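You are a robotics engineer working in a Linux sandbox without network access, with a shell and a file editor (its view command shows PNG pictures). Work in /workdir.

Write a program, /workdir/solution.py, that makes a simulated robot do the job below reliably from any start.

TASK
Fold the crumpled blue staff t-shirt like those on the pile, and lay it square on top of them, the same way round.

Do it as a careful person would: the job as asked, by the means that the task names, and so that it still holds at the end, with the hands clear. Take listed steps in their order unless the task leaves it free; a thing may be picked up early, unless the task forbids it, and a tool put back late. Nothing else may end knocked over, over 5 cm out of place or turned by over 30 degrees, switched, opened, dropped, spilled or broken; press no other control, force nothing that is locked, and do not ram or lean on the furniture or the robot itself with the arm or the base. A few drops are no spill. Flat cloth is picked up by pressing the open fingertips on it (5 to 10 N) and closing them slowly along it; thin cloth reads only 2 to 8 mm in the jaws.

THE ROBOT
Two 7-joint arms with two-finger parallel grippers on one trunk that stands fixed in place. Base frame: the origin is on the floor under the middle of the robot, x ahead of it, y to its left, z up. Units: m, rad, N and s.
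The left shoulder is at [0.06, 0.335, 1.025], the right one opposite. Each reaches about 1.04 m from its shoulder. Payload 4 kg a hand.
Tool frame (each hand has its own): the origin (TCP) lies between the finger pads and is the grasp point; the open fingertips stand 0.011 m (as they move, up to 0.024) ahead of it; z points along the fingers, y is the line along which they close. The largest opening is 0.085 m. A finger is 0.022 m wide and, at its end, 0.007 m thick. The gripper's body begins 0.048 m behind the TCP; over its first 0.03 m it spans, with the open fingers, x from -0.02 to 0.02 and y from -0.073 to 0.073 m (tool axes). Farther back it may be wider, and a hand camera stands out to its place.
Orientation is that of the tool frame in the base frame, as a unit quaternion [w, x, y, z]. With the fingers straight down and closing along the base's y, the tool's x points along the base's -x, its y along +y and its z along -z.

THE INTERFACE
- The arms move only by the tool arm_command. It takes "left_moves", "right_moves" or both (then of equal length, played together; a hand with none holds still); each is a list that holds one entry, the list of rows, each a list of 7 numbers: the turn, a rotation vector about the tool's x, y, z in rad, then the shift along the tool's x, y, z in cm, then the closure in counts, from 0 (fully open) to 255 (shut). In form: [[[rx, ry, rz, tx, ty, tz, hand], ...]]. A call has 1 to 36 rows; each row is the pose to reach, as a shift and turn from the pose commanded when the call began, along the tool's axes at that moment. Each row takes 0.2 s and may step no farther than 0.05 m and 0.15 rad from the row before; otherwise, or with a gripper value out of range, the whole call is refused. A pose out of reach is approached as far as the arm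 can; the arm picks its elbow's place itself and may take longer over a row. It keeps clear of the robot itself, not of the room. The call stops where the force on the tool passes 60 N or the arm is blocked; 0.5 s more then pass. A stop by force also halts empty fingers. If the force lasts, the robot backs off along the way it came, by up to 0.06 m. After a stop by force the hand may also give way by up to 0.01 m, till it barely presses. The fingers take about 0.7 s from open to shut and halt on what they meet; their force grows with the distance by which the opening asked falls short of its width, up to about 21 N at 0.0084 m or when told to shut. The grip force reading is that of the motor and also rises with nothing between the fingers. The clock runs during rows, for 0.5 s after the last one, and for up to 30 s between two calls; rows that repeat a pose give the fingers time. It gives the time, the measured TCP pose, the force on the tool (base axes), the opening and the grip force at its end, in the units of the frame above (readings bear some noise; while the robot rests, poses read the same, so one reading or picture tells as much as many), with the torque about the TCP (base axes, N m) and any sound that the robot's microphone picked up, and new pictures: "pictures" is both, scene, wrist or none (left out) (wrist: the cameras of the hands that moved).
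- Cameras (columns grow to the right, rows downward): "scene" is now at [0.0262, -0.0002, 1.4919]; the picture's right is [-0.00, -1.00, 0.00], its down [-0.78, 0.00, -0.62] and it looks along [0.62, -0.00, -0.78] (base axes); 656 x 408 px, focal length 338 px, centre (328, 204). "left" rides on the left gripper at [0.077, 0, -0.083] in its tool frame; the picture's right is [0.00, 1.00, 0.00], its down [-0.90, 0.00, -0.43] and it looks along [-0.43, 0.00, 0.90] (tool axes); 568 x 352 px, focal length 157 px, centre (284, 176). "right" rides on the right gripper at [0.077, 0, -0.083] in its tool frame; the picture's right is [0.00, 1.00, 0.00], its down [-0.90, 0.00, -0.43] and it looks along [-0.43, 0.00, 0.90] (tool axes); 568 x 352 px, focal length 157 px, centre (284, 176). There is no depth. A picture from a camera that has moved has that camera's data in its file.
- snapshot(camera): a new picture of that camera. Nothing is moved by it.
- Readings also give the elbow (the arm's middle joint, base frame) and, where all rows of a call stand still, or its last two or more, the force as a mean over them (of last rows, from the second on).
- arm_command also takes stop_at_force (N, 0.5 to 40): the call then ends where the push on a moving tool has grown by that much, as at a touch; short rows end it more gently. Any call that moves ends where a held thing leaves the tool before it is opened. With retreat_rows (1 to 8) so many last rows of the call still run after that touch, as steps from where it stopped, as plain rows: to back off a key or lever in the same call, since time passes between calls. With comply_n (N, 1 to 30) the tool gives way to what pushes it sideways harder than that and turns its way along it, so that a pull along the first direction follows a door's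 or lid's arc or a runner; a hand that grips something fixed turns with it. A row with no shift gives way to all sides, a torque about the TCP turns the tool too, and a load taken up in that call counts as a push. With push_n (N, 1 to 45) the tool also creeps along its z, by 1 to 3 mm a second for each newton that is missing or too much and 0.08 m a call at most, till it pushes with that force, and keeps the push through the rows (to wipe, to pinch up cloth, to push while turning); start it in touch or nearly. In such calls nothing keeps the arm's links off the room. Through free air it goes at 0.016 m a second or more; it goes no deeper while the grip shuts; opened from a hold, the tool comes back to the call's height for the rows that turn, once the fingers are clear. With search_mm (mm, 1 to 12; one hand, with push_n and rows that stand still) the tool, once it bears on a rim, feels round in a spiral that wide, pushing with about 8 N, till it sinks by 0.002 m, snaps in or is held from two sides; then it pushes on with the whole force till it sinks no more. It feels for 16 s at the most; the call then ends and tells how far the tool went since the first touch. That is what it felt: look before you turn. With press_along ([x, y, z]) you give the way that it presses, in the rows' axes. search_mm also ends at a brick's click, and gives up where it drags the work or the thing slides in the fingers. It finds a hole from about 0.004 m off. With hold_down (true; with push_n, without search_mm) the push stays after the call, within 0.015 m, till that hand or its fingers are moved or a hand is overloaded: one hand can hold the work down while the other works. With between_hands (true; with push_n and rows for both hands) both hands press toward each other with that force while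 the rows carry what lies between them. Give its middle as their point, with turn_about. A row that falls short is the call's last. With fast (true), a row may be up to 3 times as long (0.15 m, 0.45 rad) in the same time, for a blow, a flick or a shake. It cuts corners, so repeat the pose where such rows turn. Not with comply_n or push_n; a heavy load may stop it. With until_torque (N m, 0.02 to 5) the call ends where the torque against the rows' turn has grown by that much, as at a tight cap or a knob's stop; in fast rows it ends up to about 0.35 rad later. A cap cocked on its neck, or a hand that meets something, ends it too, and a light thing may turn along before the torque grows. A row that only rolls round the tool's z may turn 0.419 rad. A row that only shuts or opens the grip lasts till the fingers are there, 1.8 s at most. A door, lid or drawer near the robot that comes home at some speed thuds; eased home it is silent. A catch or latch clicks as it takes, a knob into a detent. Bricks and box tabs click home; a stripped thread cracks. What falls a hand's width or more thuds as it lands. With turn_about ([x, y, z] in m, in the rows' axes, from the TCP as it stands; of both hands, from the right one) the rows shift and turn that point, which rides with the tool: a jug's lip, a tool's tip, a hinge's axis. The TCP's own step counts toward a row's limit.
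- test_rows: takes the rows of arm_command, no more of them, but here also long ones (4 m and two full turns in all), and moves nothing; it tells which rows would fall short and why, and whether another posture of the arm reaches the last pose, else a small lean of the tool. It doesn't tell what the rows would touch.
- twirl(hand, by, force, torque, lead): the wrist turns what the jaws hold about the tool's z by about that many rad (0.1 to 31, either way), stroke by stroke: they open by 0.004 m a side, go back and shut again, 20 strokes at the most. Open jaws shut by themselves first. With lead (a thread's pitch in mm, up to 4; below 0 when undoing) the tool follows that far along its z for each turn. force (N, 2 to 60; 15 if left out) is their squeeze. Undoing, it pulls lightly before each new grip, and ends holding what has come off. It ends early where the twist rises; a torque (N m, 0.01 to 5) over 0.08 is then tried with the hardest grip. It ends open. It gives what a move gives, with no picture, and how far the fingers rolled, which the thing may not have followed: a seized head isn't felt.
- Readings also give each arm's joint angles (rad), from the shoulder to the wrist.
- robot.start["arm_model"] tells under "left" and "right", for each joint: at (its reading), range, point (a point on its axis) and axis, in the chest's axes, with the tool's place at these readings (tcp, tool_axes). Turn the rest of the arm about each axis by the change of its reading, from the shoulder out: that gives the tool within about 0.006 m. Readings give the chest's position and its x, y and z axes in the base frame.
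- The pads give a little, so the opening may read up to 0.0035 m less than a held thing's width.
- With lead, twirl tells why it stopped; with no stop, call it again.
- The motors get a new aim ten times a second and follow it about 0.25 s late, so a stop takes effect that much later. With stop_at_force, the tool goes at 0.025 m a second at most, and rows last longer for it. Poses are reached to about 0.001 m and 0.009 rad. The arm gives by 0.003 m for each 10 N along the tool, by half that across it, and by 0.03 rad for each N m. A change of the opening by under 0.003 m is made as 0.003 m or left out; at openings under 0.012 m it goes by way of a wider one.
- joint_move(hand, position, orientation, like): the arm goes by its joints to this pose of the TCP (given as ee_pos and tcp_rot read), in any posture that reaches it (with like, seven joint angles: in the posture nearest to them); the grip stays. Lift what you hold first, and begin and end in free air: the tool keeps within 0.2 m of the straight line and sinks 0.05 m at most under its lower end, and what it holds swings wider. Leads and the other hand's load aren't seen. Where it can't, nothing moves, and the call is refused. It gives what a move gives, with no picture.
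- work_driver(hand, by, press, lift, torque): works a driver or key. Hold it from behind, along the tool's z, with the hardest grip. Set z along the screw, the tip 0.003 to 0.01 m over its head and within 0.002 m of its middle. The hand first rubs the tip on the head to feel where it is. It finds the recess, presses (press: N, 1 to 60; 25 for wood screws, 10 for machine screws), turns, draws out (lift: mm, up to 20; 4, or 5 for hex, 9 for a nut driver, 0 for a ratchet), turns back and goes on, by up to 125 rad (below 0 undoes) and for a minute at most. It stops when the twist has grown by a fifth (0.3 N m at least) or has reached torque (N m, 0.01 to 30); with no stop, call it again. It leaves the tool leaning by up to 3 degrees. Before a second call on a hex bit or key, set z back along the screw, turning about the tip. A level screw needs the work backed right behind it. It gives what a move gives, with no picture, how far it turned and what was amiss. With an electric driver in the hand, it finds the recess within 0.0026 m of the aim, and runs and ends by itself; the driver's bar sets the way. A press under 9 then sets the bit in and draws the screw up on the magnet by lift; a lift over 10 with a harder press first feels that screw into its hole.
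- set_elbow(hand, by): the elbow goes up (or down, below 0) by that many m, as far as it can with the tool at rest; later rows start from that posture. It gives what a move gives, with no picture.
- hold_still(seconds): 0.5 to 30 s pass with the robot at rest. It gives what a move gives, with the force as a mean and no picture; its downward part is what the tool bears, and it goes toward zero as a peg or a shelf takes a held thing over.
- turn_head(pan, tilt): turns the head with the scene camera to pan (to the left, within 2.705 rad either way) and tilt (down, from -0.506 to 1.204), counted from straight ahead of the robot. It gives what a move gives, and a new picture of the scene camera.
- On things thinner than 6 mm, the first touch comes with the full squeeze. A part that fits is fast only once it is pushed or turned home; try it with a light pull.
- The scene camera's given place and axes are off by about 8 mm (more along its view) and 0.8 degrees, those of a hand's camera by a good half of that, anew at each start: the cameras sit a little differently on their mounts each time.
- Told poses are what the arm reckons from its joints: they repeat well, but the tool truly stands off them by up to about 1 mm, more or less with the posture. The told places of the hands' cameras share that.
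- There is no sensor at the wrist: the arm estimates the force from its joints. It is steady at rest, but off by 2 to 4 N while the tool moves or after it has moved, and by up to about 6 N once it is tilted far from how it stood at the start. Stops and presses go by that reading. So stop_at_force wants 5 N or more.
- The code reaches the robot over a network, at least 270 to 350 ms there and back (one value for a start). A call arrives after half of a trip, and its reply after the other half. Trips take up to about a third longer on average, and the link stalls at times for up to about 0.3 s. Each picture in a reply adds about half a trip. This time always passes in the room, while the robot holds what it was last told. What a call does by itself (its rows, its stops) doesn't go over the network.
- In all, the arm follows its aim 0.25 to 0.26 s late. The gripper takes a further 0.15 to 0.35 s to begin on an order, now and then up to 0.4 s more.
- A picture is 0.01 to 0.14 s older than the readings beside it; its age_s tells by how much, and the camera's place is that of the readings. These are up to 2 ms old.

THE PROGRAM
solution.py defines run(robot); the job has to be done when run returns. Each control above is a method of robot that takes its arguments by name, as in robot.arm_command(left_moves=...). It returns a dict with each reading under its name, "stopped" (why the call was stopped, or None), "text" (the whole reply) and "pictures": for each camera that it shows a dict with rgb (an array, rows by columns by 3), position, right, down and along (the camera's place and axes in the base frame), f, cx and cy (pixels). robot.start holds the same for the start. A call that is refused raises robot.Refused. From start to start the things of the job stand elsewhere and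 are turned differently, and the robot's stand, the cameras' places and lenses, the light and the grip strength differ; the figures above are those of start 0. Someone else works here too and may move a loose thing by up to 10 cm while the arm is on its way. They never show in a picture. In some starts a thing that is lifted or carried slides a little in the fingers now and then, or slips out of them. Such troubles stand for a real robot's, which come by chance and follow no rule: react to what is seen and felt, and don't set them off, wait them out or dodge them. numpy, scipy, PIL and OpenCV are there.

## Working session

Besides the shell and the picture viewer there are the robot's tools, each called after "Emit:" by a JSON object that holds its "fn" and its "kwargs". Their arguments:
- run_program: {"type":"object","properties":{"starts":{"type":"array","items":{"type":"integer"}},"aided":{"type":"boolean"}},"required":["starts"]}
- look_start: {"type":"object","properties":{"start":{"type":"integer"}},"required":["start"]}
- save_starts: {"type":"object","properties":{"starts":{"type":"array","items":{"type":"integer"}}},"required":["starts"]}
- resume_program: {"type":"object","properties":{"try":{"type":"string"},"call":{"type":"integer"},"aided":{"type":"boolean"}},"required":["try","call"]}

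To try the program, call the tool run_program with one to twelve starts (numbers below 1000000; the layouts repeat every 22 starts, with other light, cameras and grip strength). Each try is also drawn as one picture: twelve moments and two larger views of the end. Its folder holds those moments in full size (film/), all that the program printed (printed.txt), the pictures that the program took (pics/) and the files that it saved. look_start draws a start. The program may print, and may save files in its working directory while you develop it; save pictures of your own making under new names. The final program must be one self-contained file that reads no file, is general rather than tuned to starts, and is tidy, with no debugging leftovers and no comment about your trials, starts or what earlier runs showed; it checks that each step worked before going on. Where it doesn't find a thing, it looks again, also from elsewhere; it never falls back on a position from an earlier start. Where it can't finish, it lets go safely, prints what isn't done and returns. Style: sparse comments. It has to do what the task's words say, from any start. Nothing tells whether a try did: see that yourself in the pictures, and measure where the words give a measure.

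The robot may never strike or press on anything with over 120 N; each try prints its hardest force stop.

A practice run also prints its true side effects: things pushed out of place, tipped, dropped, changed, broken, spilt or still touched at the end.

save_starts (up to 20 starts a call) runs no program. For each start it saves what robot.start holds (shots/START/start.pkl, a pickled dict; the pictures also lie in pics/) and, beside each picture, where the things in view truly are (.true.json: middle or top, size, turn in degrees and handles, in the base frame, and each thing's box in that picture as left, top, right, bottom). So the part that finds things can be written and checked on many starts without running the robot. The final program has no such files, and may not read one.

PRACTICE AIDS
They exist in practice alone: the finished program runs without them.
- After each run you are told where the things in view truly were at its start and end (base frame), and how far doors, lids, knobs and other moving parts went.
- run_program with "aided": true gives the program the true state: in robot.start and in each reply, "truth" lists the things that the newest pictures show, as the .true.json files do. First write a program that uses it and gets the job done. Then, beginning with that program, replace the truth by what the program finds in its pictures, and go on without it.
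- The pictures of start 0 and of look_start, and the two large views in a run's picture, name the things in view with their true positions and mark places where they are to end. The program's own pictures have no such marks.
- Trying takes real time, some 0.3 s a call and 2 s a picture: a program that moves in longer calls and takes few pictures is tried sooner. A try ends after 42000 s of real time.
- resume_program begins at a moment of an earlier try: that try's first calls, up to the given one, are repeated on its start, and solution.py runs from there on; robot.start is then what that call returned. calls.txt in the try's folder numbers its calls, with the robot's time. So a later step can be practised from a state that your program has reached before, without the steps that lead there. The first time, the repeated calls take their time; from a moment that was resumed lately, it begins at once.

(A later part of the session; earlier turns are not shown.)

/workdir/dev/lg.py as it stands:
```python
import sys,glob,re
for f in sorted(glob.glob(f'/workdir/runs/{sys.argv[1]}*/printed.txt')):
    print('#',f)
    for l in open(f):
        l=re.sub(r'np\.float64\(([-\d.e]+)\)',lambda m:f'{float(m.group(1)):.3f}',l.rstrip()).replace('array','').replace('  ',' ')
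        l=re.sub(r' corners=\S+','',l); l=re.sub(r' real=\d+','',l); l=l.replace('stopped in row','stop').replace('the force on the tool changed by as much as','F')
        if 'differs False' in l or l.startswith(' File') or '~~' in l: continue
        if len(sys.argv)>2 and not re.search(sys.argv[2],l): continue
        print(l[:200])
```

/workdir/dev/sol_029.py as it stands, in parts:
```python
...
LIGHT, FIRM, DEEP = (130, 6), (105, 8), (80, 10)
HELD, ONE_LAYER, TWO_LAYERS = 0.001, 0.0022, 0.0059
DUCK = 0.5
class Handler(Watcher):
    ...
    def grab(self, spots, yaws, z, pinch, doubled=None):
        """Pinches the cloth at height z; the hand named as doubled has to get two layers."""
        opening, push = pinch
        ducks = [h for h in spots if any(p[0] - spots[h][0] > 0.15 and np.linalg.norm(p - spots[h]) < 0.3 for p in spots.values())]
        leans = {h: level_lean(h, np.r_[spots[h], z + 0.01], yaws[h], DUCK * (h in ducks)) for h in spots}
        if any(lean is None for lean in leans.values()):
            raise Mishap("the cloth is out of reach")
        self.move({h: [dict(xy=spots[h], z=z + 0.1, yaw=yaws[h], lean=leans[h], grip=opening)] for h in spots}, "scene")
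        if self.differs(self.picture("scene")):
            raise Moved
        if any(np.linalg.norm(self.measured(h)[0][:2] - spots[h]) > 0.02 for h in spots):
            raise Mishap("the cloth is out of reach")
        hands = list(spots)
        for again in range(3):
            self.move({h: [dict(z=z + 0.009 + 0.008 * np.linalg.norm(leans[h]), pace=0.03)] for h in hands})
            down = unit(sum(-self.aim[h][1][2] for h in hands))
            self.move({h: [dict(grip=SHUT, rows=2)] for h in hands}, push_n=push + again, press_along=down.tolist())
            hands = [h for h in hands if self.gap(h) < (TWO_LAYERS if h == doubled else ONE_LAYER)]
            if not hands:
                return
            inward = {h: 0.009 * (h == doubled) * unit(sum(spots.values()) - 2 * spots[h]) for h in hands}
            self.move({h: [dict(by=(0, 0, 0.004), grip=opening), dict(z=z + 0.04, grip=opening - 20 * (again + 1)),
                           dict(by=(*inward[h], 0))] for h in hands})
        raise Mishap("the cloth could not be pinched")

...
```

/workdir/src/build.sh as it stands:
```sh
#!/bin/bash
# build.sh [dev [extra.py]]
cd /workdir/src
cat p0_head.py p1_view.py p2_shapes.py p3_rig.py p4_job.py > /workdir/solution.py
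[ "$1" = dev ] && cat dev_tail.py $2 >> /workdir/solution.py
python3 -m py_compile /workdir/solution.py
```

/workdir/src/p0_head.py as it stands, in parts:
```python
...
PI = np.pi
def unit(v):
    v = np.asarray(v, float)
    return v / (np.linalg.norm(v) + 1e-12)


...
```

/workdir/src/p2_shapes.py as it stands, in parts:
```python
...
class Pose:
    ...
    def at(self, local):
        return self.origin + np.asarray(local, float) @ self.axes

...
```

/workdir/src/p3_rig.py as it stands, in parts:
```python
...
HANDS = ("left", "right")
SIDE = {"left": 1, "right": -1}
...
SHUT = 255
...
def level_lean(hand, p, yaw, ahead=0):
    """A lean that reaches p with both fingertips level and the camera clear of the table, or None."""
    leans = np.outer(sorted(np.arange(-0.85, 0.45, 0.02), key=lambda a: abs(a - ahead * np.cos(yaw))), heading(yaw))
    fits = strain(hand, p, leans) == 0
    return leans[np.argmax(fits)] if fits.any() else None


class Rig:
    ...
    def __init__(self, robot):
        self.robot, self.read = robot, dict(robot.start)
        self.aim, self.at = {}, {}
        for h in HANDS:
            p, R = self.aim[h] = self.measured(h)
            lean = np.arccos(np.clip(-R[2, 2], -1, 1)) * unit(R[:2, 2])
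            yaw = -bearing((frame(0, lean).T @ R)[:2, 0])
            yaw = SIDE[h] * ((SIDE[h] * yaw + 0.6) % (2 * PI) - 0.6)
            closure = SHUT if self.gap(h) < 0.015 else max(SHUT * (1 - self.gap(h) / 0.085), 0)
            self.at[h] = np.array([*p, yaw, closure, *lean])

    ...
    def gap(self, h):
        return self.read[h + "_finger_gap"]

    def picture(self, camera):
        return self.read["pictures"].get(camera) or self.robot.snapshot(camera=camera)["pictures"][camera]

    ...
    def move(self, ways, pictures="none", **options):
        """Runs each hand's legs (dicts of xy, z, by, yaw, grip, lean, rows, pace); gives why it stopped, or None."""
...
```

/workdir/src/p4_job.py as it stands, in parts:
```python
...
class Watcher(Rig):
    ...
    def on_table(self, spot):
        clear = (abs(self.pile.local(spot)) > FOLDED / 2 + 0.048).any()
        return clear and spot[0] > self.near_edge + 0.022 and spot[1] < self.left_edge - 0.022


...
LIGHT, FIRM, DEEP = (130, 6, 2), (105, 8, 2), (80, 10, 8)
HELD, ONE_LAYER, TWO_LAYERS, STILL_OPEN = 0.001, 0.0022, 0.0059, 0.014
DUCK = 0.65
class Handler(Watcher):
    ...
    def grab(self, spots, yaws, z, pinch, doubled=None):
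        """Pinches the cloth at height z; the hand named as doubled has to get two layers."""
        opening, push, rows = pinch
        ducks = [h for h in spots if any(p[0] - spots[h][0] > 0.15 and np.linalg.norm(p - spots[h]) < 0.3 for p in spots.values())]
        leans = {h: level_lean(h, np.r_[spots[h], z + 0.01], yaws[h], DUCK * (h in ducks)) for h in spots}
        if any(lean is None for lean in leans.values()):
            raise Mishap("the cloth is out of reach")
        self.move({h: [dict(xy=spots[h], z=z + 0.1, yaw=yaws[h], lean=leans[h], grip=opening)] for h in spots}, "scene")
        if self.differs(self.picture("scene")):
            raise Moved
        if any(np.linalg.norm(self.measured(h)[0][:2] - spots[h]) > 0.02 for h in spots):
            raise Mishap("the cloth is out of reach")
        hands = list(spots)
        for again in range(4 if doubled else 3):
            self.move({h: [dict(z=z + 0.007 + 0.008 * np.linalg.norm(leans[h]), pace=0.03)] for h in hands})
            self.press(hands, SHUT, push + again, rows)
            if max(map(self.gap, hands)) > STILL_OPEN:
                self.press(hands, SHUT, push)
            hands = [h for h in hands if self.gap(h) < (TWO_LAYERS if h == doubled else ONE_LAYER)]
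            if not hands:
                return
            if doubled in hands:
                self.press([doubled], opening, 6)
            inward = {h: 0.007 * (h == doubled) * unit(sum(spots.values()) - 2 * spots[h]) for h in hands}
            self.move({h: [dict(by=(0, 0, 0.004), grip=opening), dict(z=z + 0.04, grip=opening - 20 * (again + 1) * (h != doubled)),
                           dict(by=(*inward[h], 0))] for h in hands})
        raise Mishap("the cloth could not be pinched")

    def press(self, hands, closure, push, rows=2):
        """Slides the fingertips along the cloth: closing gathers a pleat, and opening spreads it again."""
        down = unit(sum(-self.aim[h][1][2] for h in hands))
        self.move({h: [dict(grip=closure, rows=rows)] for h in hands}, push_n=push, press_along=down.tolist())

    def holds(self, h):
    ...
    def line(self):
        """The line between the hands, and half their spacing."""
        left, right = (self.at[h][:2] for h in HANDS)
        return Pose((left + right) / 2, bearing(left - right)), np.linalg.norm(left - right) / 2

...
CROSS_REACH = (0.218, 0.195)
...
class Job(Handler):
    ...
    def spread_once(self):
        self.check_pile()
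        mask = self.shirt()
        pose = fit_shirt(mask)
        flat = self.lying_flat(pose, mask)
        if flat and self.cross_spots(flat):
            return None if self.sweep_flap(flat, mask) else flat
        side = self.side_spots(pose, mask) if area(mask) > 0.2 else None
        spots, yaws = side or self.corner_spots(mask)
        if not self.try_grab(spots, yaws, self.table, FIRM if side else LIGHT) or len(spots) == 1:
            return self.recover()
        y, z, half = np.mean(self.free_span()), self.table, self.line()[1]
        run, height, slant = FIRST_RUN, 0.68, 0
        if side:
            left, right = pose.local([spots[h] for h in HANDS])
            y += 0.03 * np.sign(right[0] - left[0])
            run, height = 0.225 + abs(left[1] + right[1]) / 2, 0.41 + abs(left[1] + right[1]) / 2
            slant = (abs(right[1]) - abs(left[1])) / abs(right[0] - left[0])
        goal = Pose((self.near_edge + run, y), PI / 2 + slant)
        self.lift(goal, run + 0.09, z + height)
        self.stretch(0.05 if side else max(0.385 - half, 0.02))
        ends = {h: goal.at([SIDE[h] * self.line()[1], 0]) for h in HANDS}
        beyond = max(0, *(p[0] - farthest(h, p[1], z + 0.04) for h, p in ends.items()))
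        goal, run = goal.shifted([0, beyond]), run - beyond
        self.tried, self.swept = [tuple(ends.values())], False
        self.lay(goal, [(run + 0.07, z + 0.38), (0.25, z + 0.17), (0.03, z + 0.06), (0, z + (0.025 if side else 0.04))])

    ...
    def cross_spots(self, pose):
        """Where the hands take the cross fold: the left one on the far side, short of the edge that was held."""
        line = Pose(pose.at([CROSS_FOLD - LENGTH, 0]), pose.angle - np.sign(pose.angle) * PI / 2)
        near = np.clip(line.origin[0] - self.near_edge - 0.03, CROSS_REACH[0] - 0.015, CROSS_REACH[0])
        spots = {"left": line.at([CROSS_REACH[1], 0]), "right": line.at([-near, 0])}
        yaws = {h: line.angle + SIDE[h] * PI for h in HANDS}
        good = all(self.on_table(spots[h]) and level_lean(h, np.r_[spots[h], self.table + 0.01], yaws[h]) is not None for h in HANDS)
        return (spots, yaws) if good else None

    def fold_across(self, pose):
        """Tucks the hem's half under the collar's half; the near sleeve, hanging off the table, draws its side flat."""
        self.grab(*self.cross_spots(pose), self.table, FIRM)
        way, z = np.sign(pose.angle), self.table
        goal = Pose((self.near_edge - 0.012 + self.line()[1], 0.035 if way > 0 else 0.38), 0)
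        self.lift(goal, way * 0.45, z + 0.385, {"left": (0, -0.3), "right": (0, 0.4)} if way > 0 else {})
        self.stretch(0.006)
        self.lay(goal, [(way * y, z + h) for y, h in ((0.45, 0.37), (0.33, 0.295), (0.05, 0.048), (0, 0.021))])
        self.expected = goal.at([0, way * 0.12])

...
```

View /workdir/pics/t.png

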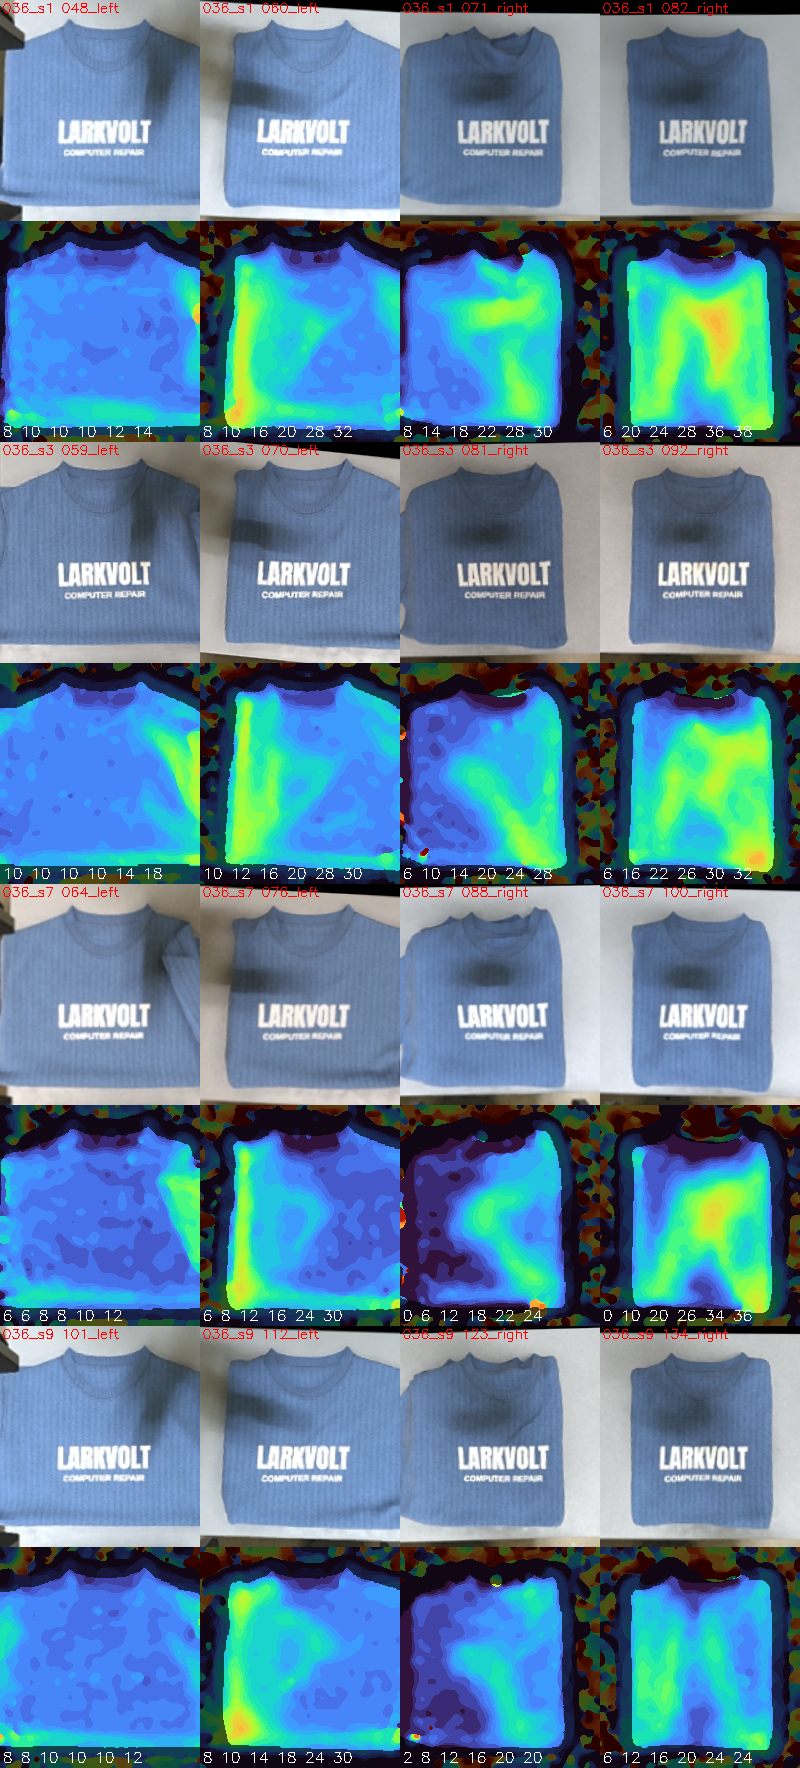

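```bash
cd /workdir; python3 dev/lg.py 036_start7 "^\[grab|^\[lift" | tail -22 | cut -c1-230; echo; python3 dev/lg.py 036_start9 "^\[lift|^\[stretch|^\[drag|^\[sweep|spots|lying|top_z|grab.*g=[0-9]\.[0-9]" | head -90 | cut -c1-230
```

```text
[grab] t=132.2 | l [0.564 0.349 0.749] e=2/3 F=[-0. -1. 0.] g=50.8 | r [ 0.508 -0.232 0.749] e=1/5 F=[ 1. -0. 0.] g=50.0
[grab] t=136.0 | l [0.566 0.349 0.75 ] e=0/4 F=[1. 0. 8.] g=3.6 | r [ 0.511 -0.232 0.751] e=0/11 F=[2. 1. 7.] g=4.3
[lift] t=140.1 | l [0.386 0.324 1.345] e=4/5 F=[ 2. -2. -2.] g=3.6 | r [ 0.401 -0.274 1.344] e=7/8 F=[ 1. 2. -2.] g=4.0
[grab] t=175.1 | l [0.963 0.084 0.843] e=2/6 F=[ 3. -2. -2.] g=49.7 | r [0.549 0.062 0.84 ] e=2/5 F=[ 1. 0. -2.] g=49.7
[grab] t=177.1 | l [0.962 0.082 0.755] e=1/7 F=[ 3. -2. 1.] g=50.0 | r [0.549 0.063 0.749] e=1/4 F=[-0. 1. 0.] g=49.7
[grab] t=184.5 | l [0.969 0.082 0.756] e=0/21 F=[ 1. -1. 8.] g=6.1 | r [0.549 0.063 0.752] e=0/7 F=[1. 1. 8.] g=7.2
[lift] t=188.5 | l [0.904 0.483 1.118] e=9/34 F=[ 1. -1. -4.] g=6.1 | r [0.466 0.484 1.119] e=8/3 F=[ 2. 0. -3.] g=3.6
[grab] t=233.6 | r [0.545 0.033 0.84 ] e=1/2 F=[-1. 0. -2.] g=58.3 | l [0.543 0.273 0.841] e=1/4 F=[-1. -2. 0.] g=60.5
[grab] t=236.0 | r [0.545 0.033 0.749] e=2/3 F=[1. 2. 3.] g=58.7 | l [0.543 0.273 0.748] e=1/6 F=[ 1. -1. 2.] g=57.6
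[grab] t=239.3 stop 6 (left hand): the held thing left the tool; the commanded pose is now the | r [0.547 0.035 0.755] e=0/13 F=[-1. -1. 1.] g=14.8 | l [0.544 0.272 0.753] e=0/5 F=[-0. 0. 1.] g=21.6
[grab] t=241.1 | r [0.548 0.035 0.754] e=0/5 F=[-1. -2. 5.] g=7.2 | l [0.546 0.272 0.753] e=0/4 F=[-2. -0. 10.] g=7.6
[lift] t=246.1 | l [ 0.788 -0.141 1.287] e=6/6 F=[ 0. -0. -4.] g=6.8 | r [ 0.546 -0.144 1.286] e=7/5 F=[ 4. -1. -3.] g=6.8
[grab] t=275.1 | l [0.561 0.087 0.841] e=1/1 F=[ 1. -0. -2.] g=58.0 | r [0.8  0.099 0.841] e=1/6 F=[-0. 1. -2.] g=58.0
[grab] t=277.5 | l [0.561 0.088 0.754] e=1/1 F=[ 1. -2. -0.] g=58.3 | r [0.8  0.1  0.754] e=2/7 F=[0. 1. 0.] g=58.0
[grab] t=281.7 stop 6 (left hand): the held thing left the tool; the commanded pose is now the | l [0.564 0.088 0.757] e=0/17 F=[ 0. -2. 0.] g=17.3 | r [0.802 0.099 0.758] e=0/15 F=[1. 1. 2.] g=14.8
[grab] t=283.4 | l [0.565 0.087 0.756] e=0/4 F=[-1. -1. 8.] g=7.9 | r [0.803 0.1  0.758] e=0/8 F=[ 1. -0. 8.] g=8.3
[lift] t=287.1 | l [0.549 0.152 1.255] e=5/7 F=[ 5. -2. -4.] g=7.2 | r [0.796 0.152 1.253] e=7/9 F=[-3. 2. -2.] g=7.6
[grab] t=316.3 | l [ 0.553 -0.076 0.879] e=2/7 F=[ 1. -1. -2.] g=56.9 | r [ 0.789 -0.08  0.88 ] e=1/10 F=[ 0. 0. -2.] g=60.1
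[grab] t=319.7 | l [ 0.551 -0.077 0.793] e=1/6 F=[ 2. -1. 2.] g=56.9 | r [ 0.789 -0.081 0.789] e=1/9 F=[ 1. -1. 2.] g=58.3
[grab] t=322.5 stop 4 (left hand): the held thing left the tool; the commanded pose is now the | l [ 0.552 -0.082 0.796] e=0/17 F=[1. 1. 0.] g=36.7 | r [ 0.79 -0.083 0.794] e=0/12 F=[-0. -1. 2.] g=20.
[grab] t=324.6 | l [ 0.551 -0.086 0.796] e=0/12 F=[ 1. -2. 7.] g=6.5 | r [ 0.79 -0.084 0.793] e=0/9 F=[-2. -2. 8.] g=6.1
[lift] t=328.2 | l [ 0.551 -0.279 1.019] e=7/3 F=[ 3. -2. -4.] g=4.3 | r [ 0.798 -0.278 1.018] e=8/5 F=[-2. 0. -2.] g=5.0

# /workdir/runs/036_start9/printed.txt
   top_z=0.801 own_corners=[[0.558,-0.057,0.742],[0.558,-0.091,0.742],[0.546,0.149,0.742],[0.641,0.262,0.747]] lies_open=0.27 neck=[0.765,0.185,0.745]
 == lying_flat None
 == corner_spots ({'left': ([0.728, 0.059]), 'right': ([ 0.615, -0.282])}, {'left': 1.451, 'right': -1.890})
[grab] t=38.8 | l [0.729 0.059 0.756] e=0/7 F=[-2. -0. 6.] g=0.7 | r [ 0.615 -0.282 0.752] e=0/7 F=[ 2. -2. 6.] g=6.3
[grab] t=48.9 | l [0.73 0.059 0.756] e=0/2 F=[-0. 0. 7.] g=4.6
[lift] t=53.6 | l [0.396 0.258 1.417] e=5/8 F=[ 1. 1. -4.] g=3.8 | r [ 0.389 -0.112 1.418] e=5/6 F=[ 1. -0. -2.] g=3.8
[stretch] t=56.5 stop 9 (right hand): F was asked; the | l [0.393 0.291 1.421] e=0/16 F=[-1. -3. -4.] g=3.8 | r [ 0.392 -0.141 1.42 ] e=0/13 F=[ 0. 2. -1.] g=3.8
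   top_z=0.787 own_corners=[[0.884,-0.065,0.749],[0.85,-0.181,0.742],[0.704,0.306,0.741],[0.848,0.316,0.754]] lies_open=0.44 neck=[0.913,0.284,0.741]
 == lying_flat None
 == corner_spots ({'left': ([0.716, 0.287]), 'right': ([ 0.866, -0.157])}, {'left': 1.898, 'right': -3.844})
[grab] t=86.9 | l [0.717 0.288 0.75 ] e=0/9 F=[0. 0. 6.] g=3.5 | r [ 0.872 -0.155 0.755] e=0/3 F=[1. 0. 7.] g=3.2
[lift] t=91.7 | l [0.389 0.308 1.414] e=10/15 F=[-2. 1. -2.] g=3.5 | r [ 0.402 -0.163 1.421] e=9/21 F=[ 1. -1. -2.] g=2.8
[stretch] t=95.4 stop 12 (left hand): F was asked; the | l [0.393 0.36 1.42 ] e=0/3 F=[-0. -2. -3.] g=3.5 | r [ 0.392 -0.21  1.42 ] e=0/4 F=[ 2. 1. -2.] g=2.8
   top_z=0.768 own_corners=[[0.672,-0.267,0.742],[1.042,-0.126,0.745],[1.086,0.368,0.751],[0.462,0.131,0.695]] lies_open=0.87 neck=[0.72,0.362,0.742]
 == lying_flat None
 == side_spots ({'left': ([0.518, 0.2 ]), 'right': ([ 0.695, -0.255])}, {'left': 1.943, 'right': -1.199})
[grab] t=125.1 | l [0.519 0.2  0.75 ] e=0/4 F=[-0. 1. 8.] g=3.2 | r [ 0.697 -0.254 0.751] e=0/9 F=[1. 1. 8.] g=6.3
[lift] t=129.8 | l [0.406 0.32 1.375] e=4/4 F=[-1. 1. -2.] g=3.2 | r [ 0.379 -0.179 1.373] e=6/8 F=[ 2. -0. -2.] g=4.6
[stretch] t=133.2 stop 10 (left hand): F was asked; the | l [0.409 0.368 1.378] e=0/6 F=[-1. -3. -2.] g=3.2 | r [ 0.378 -0.224 1.378] e=0/10 F=[ 2. 1. -3.] g=4.6
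   top_z=0.769 own_corners=[[0.93,-0.248,0.751],[0.501,-0.241,0.742],[0.459,0.277,0.66],[0.879,0.299,0.751]] lies_open=0.87 neck=[0.745,0.401,0.742]
 == lying_flat None
 == side_spots ({'left': ([0.512, 0.308]), 'right': ([ 0.528, -0.232])}, {'left': 1.599, 'right': -1.543})
[grab] t=159.4 | l [0.515 0.309 0.75 ] e=0/9 F=[-1. 1. 8.] g=3.5 | r [ 0.529 -0.232 0.75 ] e=0/8 F=[3. 0. 8.] g=4.6
[lift] t=163.5 | l [0.407 0.353 1.373] e=7/3 F=[ 0. 1. -4.] g=3.5 | r [ 0.375 -0.196 1.374] e=5/4 F=[ 2. -1. -1.] g=3.8
[stretch] t=166.2 stop 8 (right hand): F was asked; the | l [0.412 0.378 1.379] e=0/12 F=[-1. -2. -2.] g=3.5 | r [ 0.374 -0.221 1.38 ] e=0/8 F=[ 2. 1. -1.] g=3.8
   top_z=0.762 own_corners=[[0.528,-0.244,0.742],[0.93,-0.213,0.746],[0.858,0.323,0.749],[0.463,0.288,0.671]] lies_open=0.85 neck=[0.759,0.421,0.742]
 == lying_flat (([0.758, 0.438]), 89.900)
 == cross_spots ({'left': ([0.952, 0.086]), 'right': ([0.539, 0.087])}, {'left': 3.140, 'right': -3.143})
[sweep_flap] t=185.1 | l [1.008 0.117 0.751] e=2/10 F=[-0. 3. -3.] g=85.1 | r [ 1.01 -0.133 0.752] e=1/7 F=[ 1. -2. 1.] g=83.3
   top_z=0.76 own_corners=[[0.566,-0.266,0.742],[0.996,-0.216,0.75],[0.862,0.319,0.752],[0.462,0.265,0.675]] lies_open=0.9 neck=[0.756,0.418,0.742]
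 == lying_flat (([0.754, 0.434]), 93.900)
 == cross_spots None
 == side_spots ({'left': ([0.51 , 0.298]), 'right': ([ 0.59 , -0.242])}, {'left': 1.718, 'right': -1.424})
[grab] t=204.8 | l [0.51 0.296 0.75 ] e=0/1 F=[ 0. -0. 8.] g=3.2 | r [ 0.592 -0.242 0.75 ] e=0/9 F=[ 3. -0. 7.] g=4.6
[lift] t=208.9 | l [0.417 0.366 1.376] e=5/8 F=[-0. -0. -2.] g=3.2 | r [ 0.371 -0.189 1.376] e=5/9 F=[ 2. 0. -2.] g=4.6
[stretch] t=211.0 stop 5 (right hand): F was asked; the | l [0.418 0.377 1.381] e=0/7 F=[-1. -2. -2.] g=3.2 | r [ 0.371 -0.203 1.379] e=0/11 F=[ 1. 2. -2.] g=4.6
   top_z=0.765 own_corners=[[0.912,-0.266,0.746],[0.509,-0.24,0.742],[0.464,0.288,0.673],[0.885,0.305,0.749]] lies_open=0.88 neck=[0.76,0.411,0.742]
 == lying_flat None
 == side_spots ({'left': ([0.518, 0.315]), 'right': ([ 0.532, -0.225])}, {'left': 1.599, 'right': -1.543})
[grab] t=235.7 | l [0.519 0.315 0.75 ] e=0/8 F=[ 0. -0. 9.] g=4.6 | r [ 0.535 -0.224 0.75 ] e=0/6 F=[ 1. -1. 8.] g=4.6
[lift] t=240.0 | l [0.411 0.356 1.378] e=6/6 F=[-1. 1. -2.] g=4.6 | r [ 0.373 -0.191 1.379] e=4/3 F=[ 2. 0. -2.] g=4.6
[stretch] t=242.5 stop 7 (right hand): F was asked; the | l [0.415 0.378 1.382] e=0/12 F=[-2. -3. -2.] g=3.8 | r [ 0.373 -0.211 1.383] e=0/6 F=[ 1. 2. -1.] g=4.6
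   top_z=0.763 own_corners=[[0.521,-0.252,0.742],[0.923,-0.262,0.747],[0.887,0.304,0.749],[0.458,0.285,0.69]] lies_open=0.88 neck=[0.779,0.407,0.742]
 == lying_flat (([0.778, 0.423]), 87.800)
 == cross_spots ({'left': ([0.959, 0.064]), 'right': ([0.547, 0.08 ])}, {'left': 3.103, 'right': -3.181})
[sweep_flap] t=262.2 | l [1.017 0.092 0.754] e=2/6 F=[-0. 2. -2.] g=85.1 | r [ 1.01 -0.162 0.75 ] e=6/16 F=[ 1. -3. -0.] g=85.1
   top_z=0.761 own_corners=[[0.551,-0.258,0.742],[1.006,-0.264,0.759],[0.913,0.279,0.752],[0.457,0.271,0.712]] lies_open=0.92 neck=[0.798,0.399,0.742]
 == lying_flat (([0.794, 0.415]), 88.900)
 == cross_spots None
 == side_spots ({'left': ([0.54, 0.3 ]), 'right': ([ 0.568, -0.235])}, {'left': 1.622, 'right': -1.519})
[grab] t=281.8 | l [0.541 0.3  0.75 ] e=0/8 F=[-0. 0. 7.] g=4.6 | r [ 0.57 -0.234 0.75 ] e=0/15 F=[ 3. -0. 8.] g=3.2
[lift] t=286.0 | l [0.41 0.355 1.38 ] e=5/5 F=[-1. 1. -2.] g=3.8 | r [ 0.371 -0.194 1.378] e=9/6 F=[ 1. -2. -2.] g=3.2
[stretch] t=288.5 stop 7 (right hand): F was asked; the | l [0.415 0.377 1.384] e=0/7 F=[-3. -2. -2.] g=3.8 | r [ 0.373 -0.21  1.384] e=0/8 F=[ 2. 3. -1.] g=3.2
   top_z=0.763 own_corners=[[0.957,-0.271,0.748],[0.537,-0.267,0.742],[0.466,0.257,0.676],[0.894,0.29,0.75]] lies_open=0.87 neck=[0.755,0.398,0.742]
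 == lying_flat None
 == side_spots ({'left': ([0.515, 0.285]), 'right': ([ 0.55, -0.25])}, {'left': 1.636, 'right': -1.505})
[grab] t=315.7 | l [0.517 0.285 0.75 ] e=0/7 F=[ 1. -0. 9.] g=3.2 | r [ 0.554 -0.25  0.75 ] e=0/23 F=[ 2. -0. 8.] g=5.9
[lift] t=319.9 | l [0.412 0.353 1.376] e=7/10 F=[ 0. 1. -1.] g=3.2 | r [ 0.367 -0.187 1.372] e=10/4 F=[ 2. -0. -2.] g=3.5
[stretch] t=322.5 stop 6 (left hand): F was asked; the c | l [0.415 0.377 1.38 ] e=0/10 F=[-2. -2. -2.] g=3.2 | r [ 0.372 -0.208 1.38 ] e=0/11 F=[ 2. 3. -2.] g=3.5
   top_z=0.772 own_corners=[[0.513,-0.251,0.742],[0.923,-0.246,0.753],[0.884,0.306,0.751],[0.463,0.285,0.675]] lies_open=0.88 neck=[0.766,0.409,0.742]
 == lying_flat (([0.763, 0.423]), 87.500)
 == cross_spots ({'left': ([0.942, 0.064]), 'right': ([0.53 , 0.082])}, {'left': 3.098, 'right': -3.185})
 == cross_spots ({'left': ([0.942, 0.064]), 'right': ([0.53 , 0.082])}, {'left': 3.098, 'right': -3.185})
[grab] t=353.3 | l [0.949 0.063 0.755] e=0/11 F=[-1. 1. 8.] g=5.9 | r [0.53 0.084 0.751] e=0/3 F=[ 1. -1. 8.] g=3.5
[lift] t=357.4 | l [0.896 0.483 1.118] e=8/24 F=[-1. 2. -3.] g=3.5 | r [0.466 0.485 1.117] e=9/10 F=[ 3. 0. -3.] g=3.5
[stretch] t=359.0 | l [0.901 0.485 1.125] e=1/3 F=[-2. 2. -3.] g=3.5 | r [0.46 0.485 1.125] e=1/6 F=[ 5. 2. -3.] g=3.5
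   top_z=0.773 own_corners=[[0.467,0.32,0.739],[0.9,0.289,0.742],[0.949,0.265,0.749],[0.477,0.242,0.716]] lies_open=0.48 neck=[0.692,0.351,0.742]
   top_z=0.773 own_corners=[[0.467,0.32,0.739],[0.9,0.289,0.742],[0.949,0.265,0.749],[0.477,0.242,0.716]] lies_open=0.48 neck=[0.692,0.351,0.742]
[grab] t=412.6 | r [0.549 0.044 0.753] e=0/5 F=[0. 1. 9.] g=8.0 | l [0.55 0.289 0.752] e=0/1 F=[ 0. 0. 10.] g=7.7
[lift] t=417.8 | l [ 0.796 -0.144 1.282] e=10/10 F=[-2. 3. -6.] g=6.6 | r [ 0.543 -0.14  1.284] e=7/10 F=[ 4. -1. -2.] g=7.7
   top_z=0.796 own_corners=[[0.822,0.296,0.741],[0.818,-0.028,0.742],[0.727,-0.129,0.795],[0.714,0.201,0.741]] lies_open=0.43 neck=[0.853,0.208,0.742]
[grab] t=458.5 | l [0.546 0.089 0.756] e=0/17 F=[-0. 3. 10.] g=7.7 | r [0.791 0.098 0.756] e=0/18 F=[ 1. -2. 10.] g=8.4
[lift] t=462.2 | l [0.561 0.157 1.253] e=8/10 F=[ 3. 0. -5.] g=6.6 | r [0.813 0.15 1.248] e=13/6 F=[-2. -2. -4.] g=7.7
   top_z=0.809 own_corners=[[0.846,-0.029,0.753],[0.83,-0.223,0.784],[0.73,-0.149,0.781],[0.734,0.096,0.741]] lies_open=0.39 neck=[0.865,-0.244,0.784]
[grab] t=504.3 | l [ 0.569 -0.079 0.795] e=0/18 F=[-1. 3. 9.] g=8.0 | r [ 0.814 -0.088 0.794] e=0/11 F=[ 0. -4. 10.] g=8.0
[lift] t=507.3 | l [ 0.555 -0.278 1.016] e=9/9 F=[ 1. 1. -4.] g=3.8 | r [ 0.811 -0.28  1.013] e=12/8 F=[-1. -2. -1.] g=6.6
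   top_z=0.816 own_corners=[[0.841,-0.115,0.781],[0.833,-0.213,0.784],[0.723,-0.141,0.784],[0.742,-0.222,0.794]] lies_open=0.29 neck=[0.878,-0.2,0.781]
   top_z=0.816 own_corners=[[0.839,-0.421,0.781],[0.833,-0.519,0.784],[0.721,-0.45,0.784],[0.742,-0.531,0.794]] lies_open=0.3 neck=[0.877,-0.506,0.781]
   top_z=0.816 own_corners=[[0.839,-0.421,0.781],[0.833,-0.519,0.784],[0.721,-0.45,0.784],[0.742,-0.531,0.794]] lies_open=0.3 neck=[0.877,-0.506,0.781]
```

```bash
cd /workdir; cat dev/tops.py | head -40; cat dev/fin.py | head -30
```

```text
import sys,glob,os
from vis import *
# tops.py cols res run:pic,pic ... ; a pic with ! is shown raw
cols=int(sys.argv[1]); res=float(sys.argv[2]); ims=[]
for a in sys.argv[3:]:
    r,ps=a.split(':'); run=glob.glob(f'/workdir/runs/{r}*')[0]
    for p in ps.split(','):
        raw=p.endswith('!'); p=p.rstrip('!')
        f=f'{run}/pics/{p}.png' if '_' in p else f'{run}/pics/{int(p):03d}_scene.png'
        box=eval(os.environ.get('BOX','(0.38,1.2,-0.45,0.66)'))
        t=top(load(f),z=float(os.environ.get('Z',0.742)),x=box[:2],y=box[2:],res=res)
        if raw: t=cv2.resize(load(f)['rgb'],t.shape[1::-1],interpolation=cv2.INTER_CUBIC)
        cv2.putText(t,f'{r} {p}',(40,t.shape[0]-6),0,0.45,(255,0,255),1); ims.append(t)
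while len(ims)%cols: ims.append(ims[0]*0)
Image.fromarray(np.vstack([np.hstack(ims[i:i+cols]) for i in range(0,len(ims),cols)])).save('/workdir/pics/t.png')
"""fin.py run [run...]: overhead looks (after cross, S, A, B) and the side close-up, one row a run"""
import sys,glob,os
from vis import *
rows=[]
for r in sys.argv[1:]:
  for run in sorted(glob.glob(f'/workdir/runs/{r}*')):
    fs=[f for f in sorted(glob.glob(run+'/pics/*_left.png')+glob.glob(run+'/pics/*_right.png')) if int(os.path.basename(f)[:3])>5]
    ims=[]
    pick=fs[:4]+fs[-1:] if len(fs)>4 else fs
    if os.environ.get('LAST'): pick=[f for f in fs if f.endswith('left.png')][-3:-1]+[f for f in fs if f.endswith('right.png')][-3:-1]+fs[-1:]
    for k,f in enumerate(pick):
        p=load(f); c=np.array(p['position']); n=os.path.basename(f)[:-4]
        if c[2]<1.05: t=cv2.resize(p['rgb'][60:270,140:430],(470,340),interpolation=cv2.INTER_CUBIC)
        else:
            z=0.80 if n.endswith('right') else 0.75
            t=top(p,z=z,x=(0.44,0.98),y=(c[1]-0.27,c[1]+0.27),res=0.54/340)[:340,:340]
        t=np.ascontiguousarray(t); cv2.putText(t,f'{os.path.basename(run)} {n}',(40,t.shape[0]-6),0,0.45,(255,0,255),1); ims.append(t)
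    rows.append(np.hstack([np.pad(i,((0,340-i.shape[0]),(0,0),(0,0))) for i in ims]))
w=max(r.shape[1] for r in rows)
Image.fromarray(np.vstack([np.pad(r,((0,0),(0,w-r.shape[1]),(0,0))) for r in rows])).save('/workdir/pics/t.png')
```

```bash
cd /workdir; for r in 025_start2 025_start8 024_start2 024_start6 024_start13 029_start4 029_start10 036_start1 036_start3 036_start7 036_start9; do echo == $r $(python3 dev/lg.py $r "== survey" | tail -1 | cut -c1-120); python3 dev/lg.py $r "lying_flat \(|cross_spots|^\[sweep" | grep -v "^#" | cut -c1-110 | uniq | sed -e "s/, {'left': [-0-9.]*, 'right.*//" ; done
```

```text
== 025_start2 == survey None (0.741, 0.775, 0.485, 0.508)
 == lying_flat (([0.753, 0.415]), 88.600)
 == cross_spots ({'left': ([0.934, 0.068]), 'right': ([0.546, 0.078])}
== 025_start8 == survey None (0.741, 0.780, 0.483, 0.458)
 == lying_flat (([0.747, 0.369]), 90.600)
 == cross_spots ({'left': ([0.941, 0.029]), 'right': ([0.553, 0.025])}
== 024_start2 == survey None (0.741, 0.776, 0.485, 0.508)
 == lying_flat (([0.757, 0.443]), 89.300)
 == cross_spots ({'left': ([0.942, 0.079]), 'right': ([0.554, 0.084])}
== 024_start6 == survey None (0.741, 0.774, 0.483, 0.607)
 == lying_flat (([0.74 , 0.521]), 90.800)
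 == cross_spots ({'left': ([0.935, 0.163]), 'right': ([0.547, 0.157])}
== 024_start13 == survey None (0.741, 0.780, 0.485, 0.460)
 == lying_flat (([0.77 , 0.355]), 89.400)
 == cross_spots None
 == lying_flat (([0.752, 0.392]), 88.400)
 == cross_spots ({'left': ([0.931, 0.026]), 'right': ([0.543, 0.037])}
== 029_start4 == survey None (0.741, 0.781, 0.483, 0.508)
 == lying_flat (([0.712, 0.407]), 93.600)
 == cross_spots ({'left': ([0.928, 0.078]), 'right': ([0.554, 0.055])}
 == lying_flat (([ 0.768, -0.275]), -88.400)
 == cross_spots ({'left': ([0.953, 0.072]), 'right': ([0.54, 0.06])}
 == lying_flat (([0.761, 0.429]), 89.100)
 == cross_spots ({'left': ([0.951, 0.084]), 'right': ([0.538, 0.09 ])}
[sweep_flap] t=955.5 | l [1.01 0.109 0.753] e=4/3 F=[ 0. 2. -1.] g=85.1 | r [ 1.008 -0.149 0.754] e=5/3 F=[-2.
 == lying_flat (([0.761, 0.428]), 89.100)
 == cross_spots ({'left': ([0.951, 0.083]), 'right': ([0.538, 0.09 ])}
== 029_start10 == survey None (0.741, 0.781, 0.483, 0.512)
 == lying_flat (([0.757, 0.415]), 85.900)
 == cross_spots ({'left': ([0.925, 0.041]), 'right': ([0.514, 0.071])}
 == lying_flat (([ 0.789, -0.276]), -86.100)
 == cross_spots ({'left': ([0.959, 0.098]), 'right': ([0.547, 0.069])}
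 == lying_flat (([ 0.759, -0.283]), -92.700)
 == cross_spots None
 == lying_flat (([ 0.759, -0.27 ]), -89.600)
 == cross_spots ({'left': ([0.951, 0.073]), 'right': ([0.538, 0.07 ])}
== 036_start1 == survey None (0.741, 0.777, 0.480, 0.508)
 == lying_flat (([0.741, 0.418]), 91.500)
 == cross_spots ({'left': ([0.946, 0.073]), 'right': ([0.533, 0.062])}
[sweep_flap] t=105.4 | l [1.002 0.106 0.751] e=2/3 F=[-2. 1. 1.] g=85.2 | r [ 1.008 -0.145 0.751] e=2/5 F=[-1.
 == lying_flat (([0.742, 0.418]), 92.300)
 == cross_spots ({'left': ([0.951, 0.075]), 'right': ([0.539, 0.058])}
== 036_start3 == survey None (0.741, 0.775, 0.483, 0.505)
 == lying_flat (([0.743, 0.414]), 89.400)
 == cross_spots ({'left': ([0.934, 0.061]), 'right': ([0.521, 0.066])}
== 036_start7 == survey None (0.741, 0.776, 0.485, 0.502)
 == lying_flat (([0.752, 0.425]), 91.500)
 == cross_spots ({'left': ([0.956, 0.079]), 'right': ([0.543, 0.068])}
[sweep_flap] t=160.8 | l [1.013 0.112 0.754] e=1/3 F=[ 2. -2. -2.] g=85.3 | r [ 1.025 -0.147 0.751] e=11/13 F=
 == lying_flat (([0.75 , 0.424]), 92.700)
 == cross_spots ({'left': ([0.962, 0.083]), 'right': ([0.549, 0.063])}
== 036_start9 == survey None (0.741, 0.772, 0.483, 0.508)
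 == lying_flat (([0.758, 0.438]), 89.900)
 == cross_spots ({'left': ([0.952, 0.086]), 'right': ([0.539, 0.087])}
[sweep_flap] t=185.1 | l [1.008 0.117 0.751] e=2/10 F=[-0. 3. -3.] g=85.1 | r [ 1.01 -0.133 0.752] e=1/7 F=[ 1
 == lying_flat (([0.754, 0.434]), 93.900)
 == cross_spots None
 == lying_flat (([0.778, 0.423]), 87.800)
 == cross_spots ({'left': ([0.959, 0.064]), 'right': ([0.547, 0.08 ])}
[sweep_flap] t=262.2 | l [1.017 0.092 0.754] e=2/6 F=[-0. 2. -2.] g=85.1 | r [ 1.01 -0.162 0.75 ] e=6/16 F=[ 1
 == lying_flat (([0.794, 0.415]), 88.900)
 == cross_spots None
 == lying_flat (([0.763, 0.423]), 87.500)
 == cross_spots ({'left': ([0.942, 0.064]), 'right': ([0.53 , 0.082])}
```

```bash
cd /workdir/src; python3 - <<'E'
s=open('p4_job.py').read()
def rep(a,b,n=1):
    global s
    assert s.count(a)==n,(a,s.count(a))
    s=s.replace(a,b)
rep("HELD, ONE_LAYER, TWO_LAYERS, STILL_OPEN = 0.001, 0.0022, 0.0059, 0.014","HELD, ONE_LAYER, TWO_LAYERS = 0.001, 0.0022, 0.0059")
rep('''            if max(map(self.gap, hands)) > STILL_OPEN:
                self.press(hands, SHUT, push)
''','')
rep('''        down = unit(sum(-self.aim[h][1][2] for h in hands))
        self.move({h: [dict(grip=closure, rows=rows)] for h in hands}, push_n=push, press_along=down.tolist())
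''','''        for n in (rows, max(rows // 2, 2), 2):
            down = unit(sum(-self.aim[h][1][2] for h in hands))
            if not self.move({h: [dict(grip=closure, rows=n)] for h in hands}, push_n=push, press_along=down.tolist()):
                return
            for h in hands:
                self.at[h][4] = self.closure(h)
''')
rep("z=z + 0.007 + 0.008 *","z=z + 0.009 + 0.008 *")
rep("run, height = 0.225 +","run, height = 0.217 +")
a=s.index('        spots = {"left": line.at([CROSS_REACH[1], 0])'); b=s.index('    def fold_across')
s=s[:a]+'''        yaws = {h: line.angle + SIDE[h] * PI for h in HANDS}
        for far in CROSS_REACH[1] - np.array([0, 0.01, 0.02]):
            spots = {"left": line.at([far, 0]), "right": line.at([-near, 0])}
            if all(self.on_table(p) and level_lean(h, np.r_[p, self.table + 0.01], yaws[h]) is not None for h, p in spots.items()):
                return spots, yaws
        return None

'''+s[b:]
open('p4_job.py','w').write(s)
s=open('p3_rig.py').read()
rep('''            closure = SHUT if self.gap(h) < 0.015 else max(SHUT * (1 - self.gap(h) / 0.085), 0)
            self.at[h] = np.array([*p, yaw, closure, *lean])''','''            self.at[h] = np.array([*p, yaw, self.closure(h), *lean])''')
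rep('''    def picture(self, camera):''','''    def closure(self, h):
        return SHUT if self.gap(h) < 0.015 else max(SHUT * (1 - self.gap(h) / 0.085), 0)

    def picture(self, camera):''')
open('p3_rig.py','w').write(s)
E
./build.sh dev; python3 t_mock.py 0 all 2>&1 | grep -E "Error|Traceback|MISHAP" | sort | uniq -c; cat t_over.py; sed -n '/def grab/,/def holds/p' p4_job.py
```

```text
      1 MISHAP the shirt would not come off the pile
"""overhead looks in the print's frame"""
import sys; sys.path.insert(0,'/workdir/src')
from replay import *
def looks(pats):
    out=[]
    for pat in pats:
      for run in sorted(glob.glob(f'/workdir/runs/{pat}*')):
        try: j=job_of(run)
        except Exception: j=None
        if not glob.glob(run+'/state_*.pkl'):
            j=job_of('/workdir/runs/025_start8'); j.mounts={h:np.zeros(6) for h in ('left','right','scene')}
        last=None
        for f in sorted(glob.glob(run+'/pics/*_left.png')+glob.glob(run+'/pics/*_right.png')):
            n=os.path.basename(f)[:-4]; h=n[4:]; p=load(f)
            if int(n[:3])<6 or p['along'][2]>-0.93: continue
            z=p["position"][2]
            z=0.75 if z<1.16 else 0.794 if z<1.194 else 0.804
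            v=View(h,p,j.mounts[h]); marks,cloth=j.marks(v,z)
            marks=[m for m in marks if np.linalg.norm(m.origin-p['position'][:2])<0.13]
            if not marks: continue
            out.append((os.path.basename(run)+' '+n,v,z,marks[0].shifted([0,0.004]),cloth))
    return out
if __name__=='__main__':
    ims=[]
    for name,v,z,mark,cloth in looks(sys.argv[2:]):
        g=np.stack(np.meshgrid(np.arange(0.27,-0.17,-0.002),np.arange(0.2,-0.2,-0.002),indexing='ij'),-1)
        top=v.top(z); im=np.dstack([sample(top[...,c],mark.at(g)) for c in range(3)]).clip(0,255).astype(np.uint8)
        im=np.ascontiguousarray(im); cv2.putText(im,name.replace('start','s')+f' {z}',(2,12),0,0.36,(255,255,0),1); ims.append(im)
    c=int(sys.argv[1])
    while len(ims)%c: ims.append(ims[0]*0)
    Image.fromarray(np.vstack([np.hstack(ims[i:i+c]) for i in range(0,len(ims),c)])).save('/workdir/pics/t.png')
    def grab(self, spots, yaws, z, pinch, doubled=None):
        """Pinches the cloth at height z; the hand named as doubled has to get two layers."""
        opening, push, rows = pinch
        ducks = [h for h in spots if any(p[0] - spots[h][0] > 0.15 and np.linalg.norm(p - spots[h]) < 0.3 for p in spots.values())]
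        leans = {h: level_lean(h, np.r_[spots[h], z + 0.01], yaws[h], DUCK * (h in ducks)) for h in spots}
        if any(lean is None for lean in leans.values()):
            raise Mishap("the cloth is out of reach")
        self.move({h: [dict(xy=spots[h], z=z + 0.1, yaw=yaws[h], lean=leans[h], grip=opening)] for h in spots}, "scene")
        if self.differs(self.picture("scene")):
            raise Moved
        if any(np.linalg.norm(self.measured(h)[0][:2] - spots[h]) > 0.02 for h in spots):
            raise Mishap("the cloth is out of reach")
        hands = list(spots)
        for again in range(4 if doubled else 3):
            self.move({h: [dict(z=z + 0.009 + 0.008 * np.linalg.norm(leans[h]), pace=0.03)] for h in hands})
            self.press(hands, SHUT, push + again, rows)
            hands = [h for h in hands if self.gap(h) < (TWO_LAYERS if h == doubled else ONE_LAYER)]
            if not hands:
                return
            if doubled in hands:
                self.press([doubled], opening, 6)
            inward = {h: 0.007 * (h == doubled) * unit(sum(spots.values()) - 2 * spots[h]) for h in hands}
            self.move({h: [dict(by=(0, 0, 0.004), grip=opening), dict(z=z + 0.04, grip=opening - 20 * (again + 1) * (h != doubled)),
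                           dict(by=(*inward[h], 0))] for h in hands})
        raise Mishap("the cloth could not be pinched")

    def press(self, hands, closure, push, rows=2):
        """Slides the fingertips along the cloth: closing gathers a pleat, and opening spreads it again."""
        for n in (rows, max(rows // 2, 2), 2):
            down = unit(sum(-self.aim[h][1][2] for h in hands))
            if not self.move({h: [dict(grip=closure, rows=n)] for h in hands}, push_n=push, press_along=down.tolist()):
                return
            for h in hands:
                self.at[h][4] = self.closure(h)

    def holds(self, h):
```

```bash
cd /workdir; cp solution.py dev/sol_037.py
```

```text
(no output)
```

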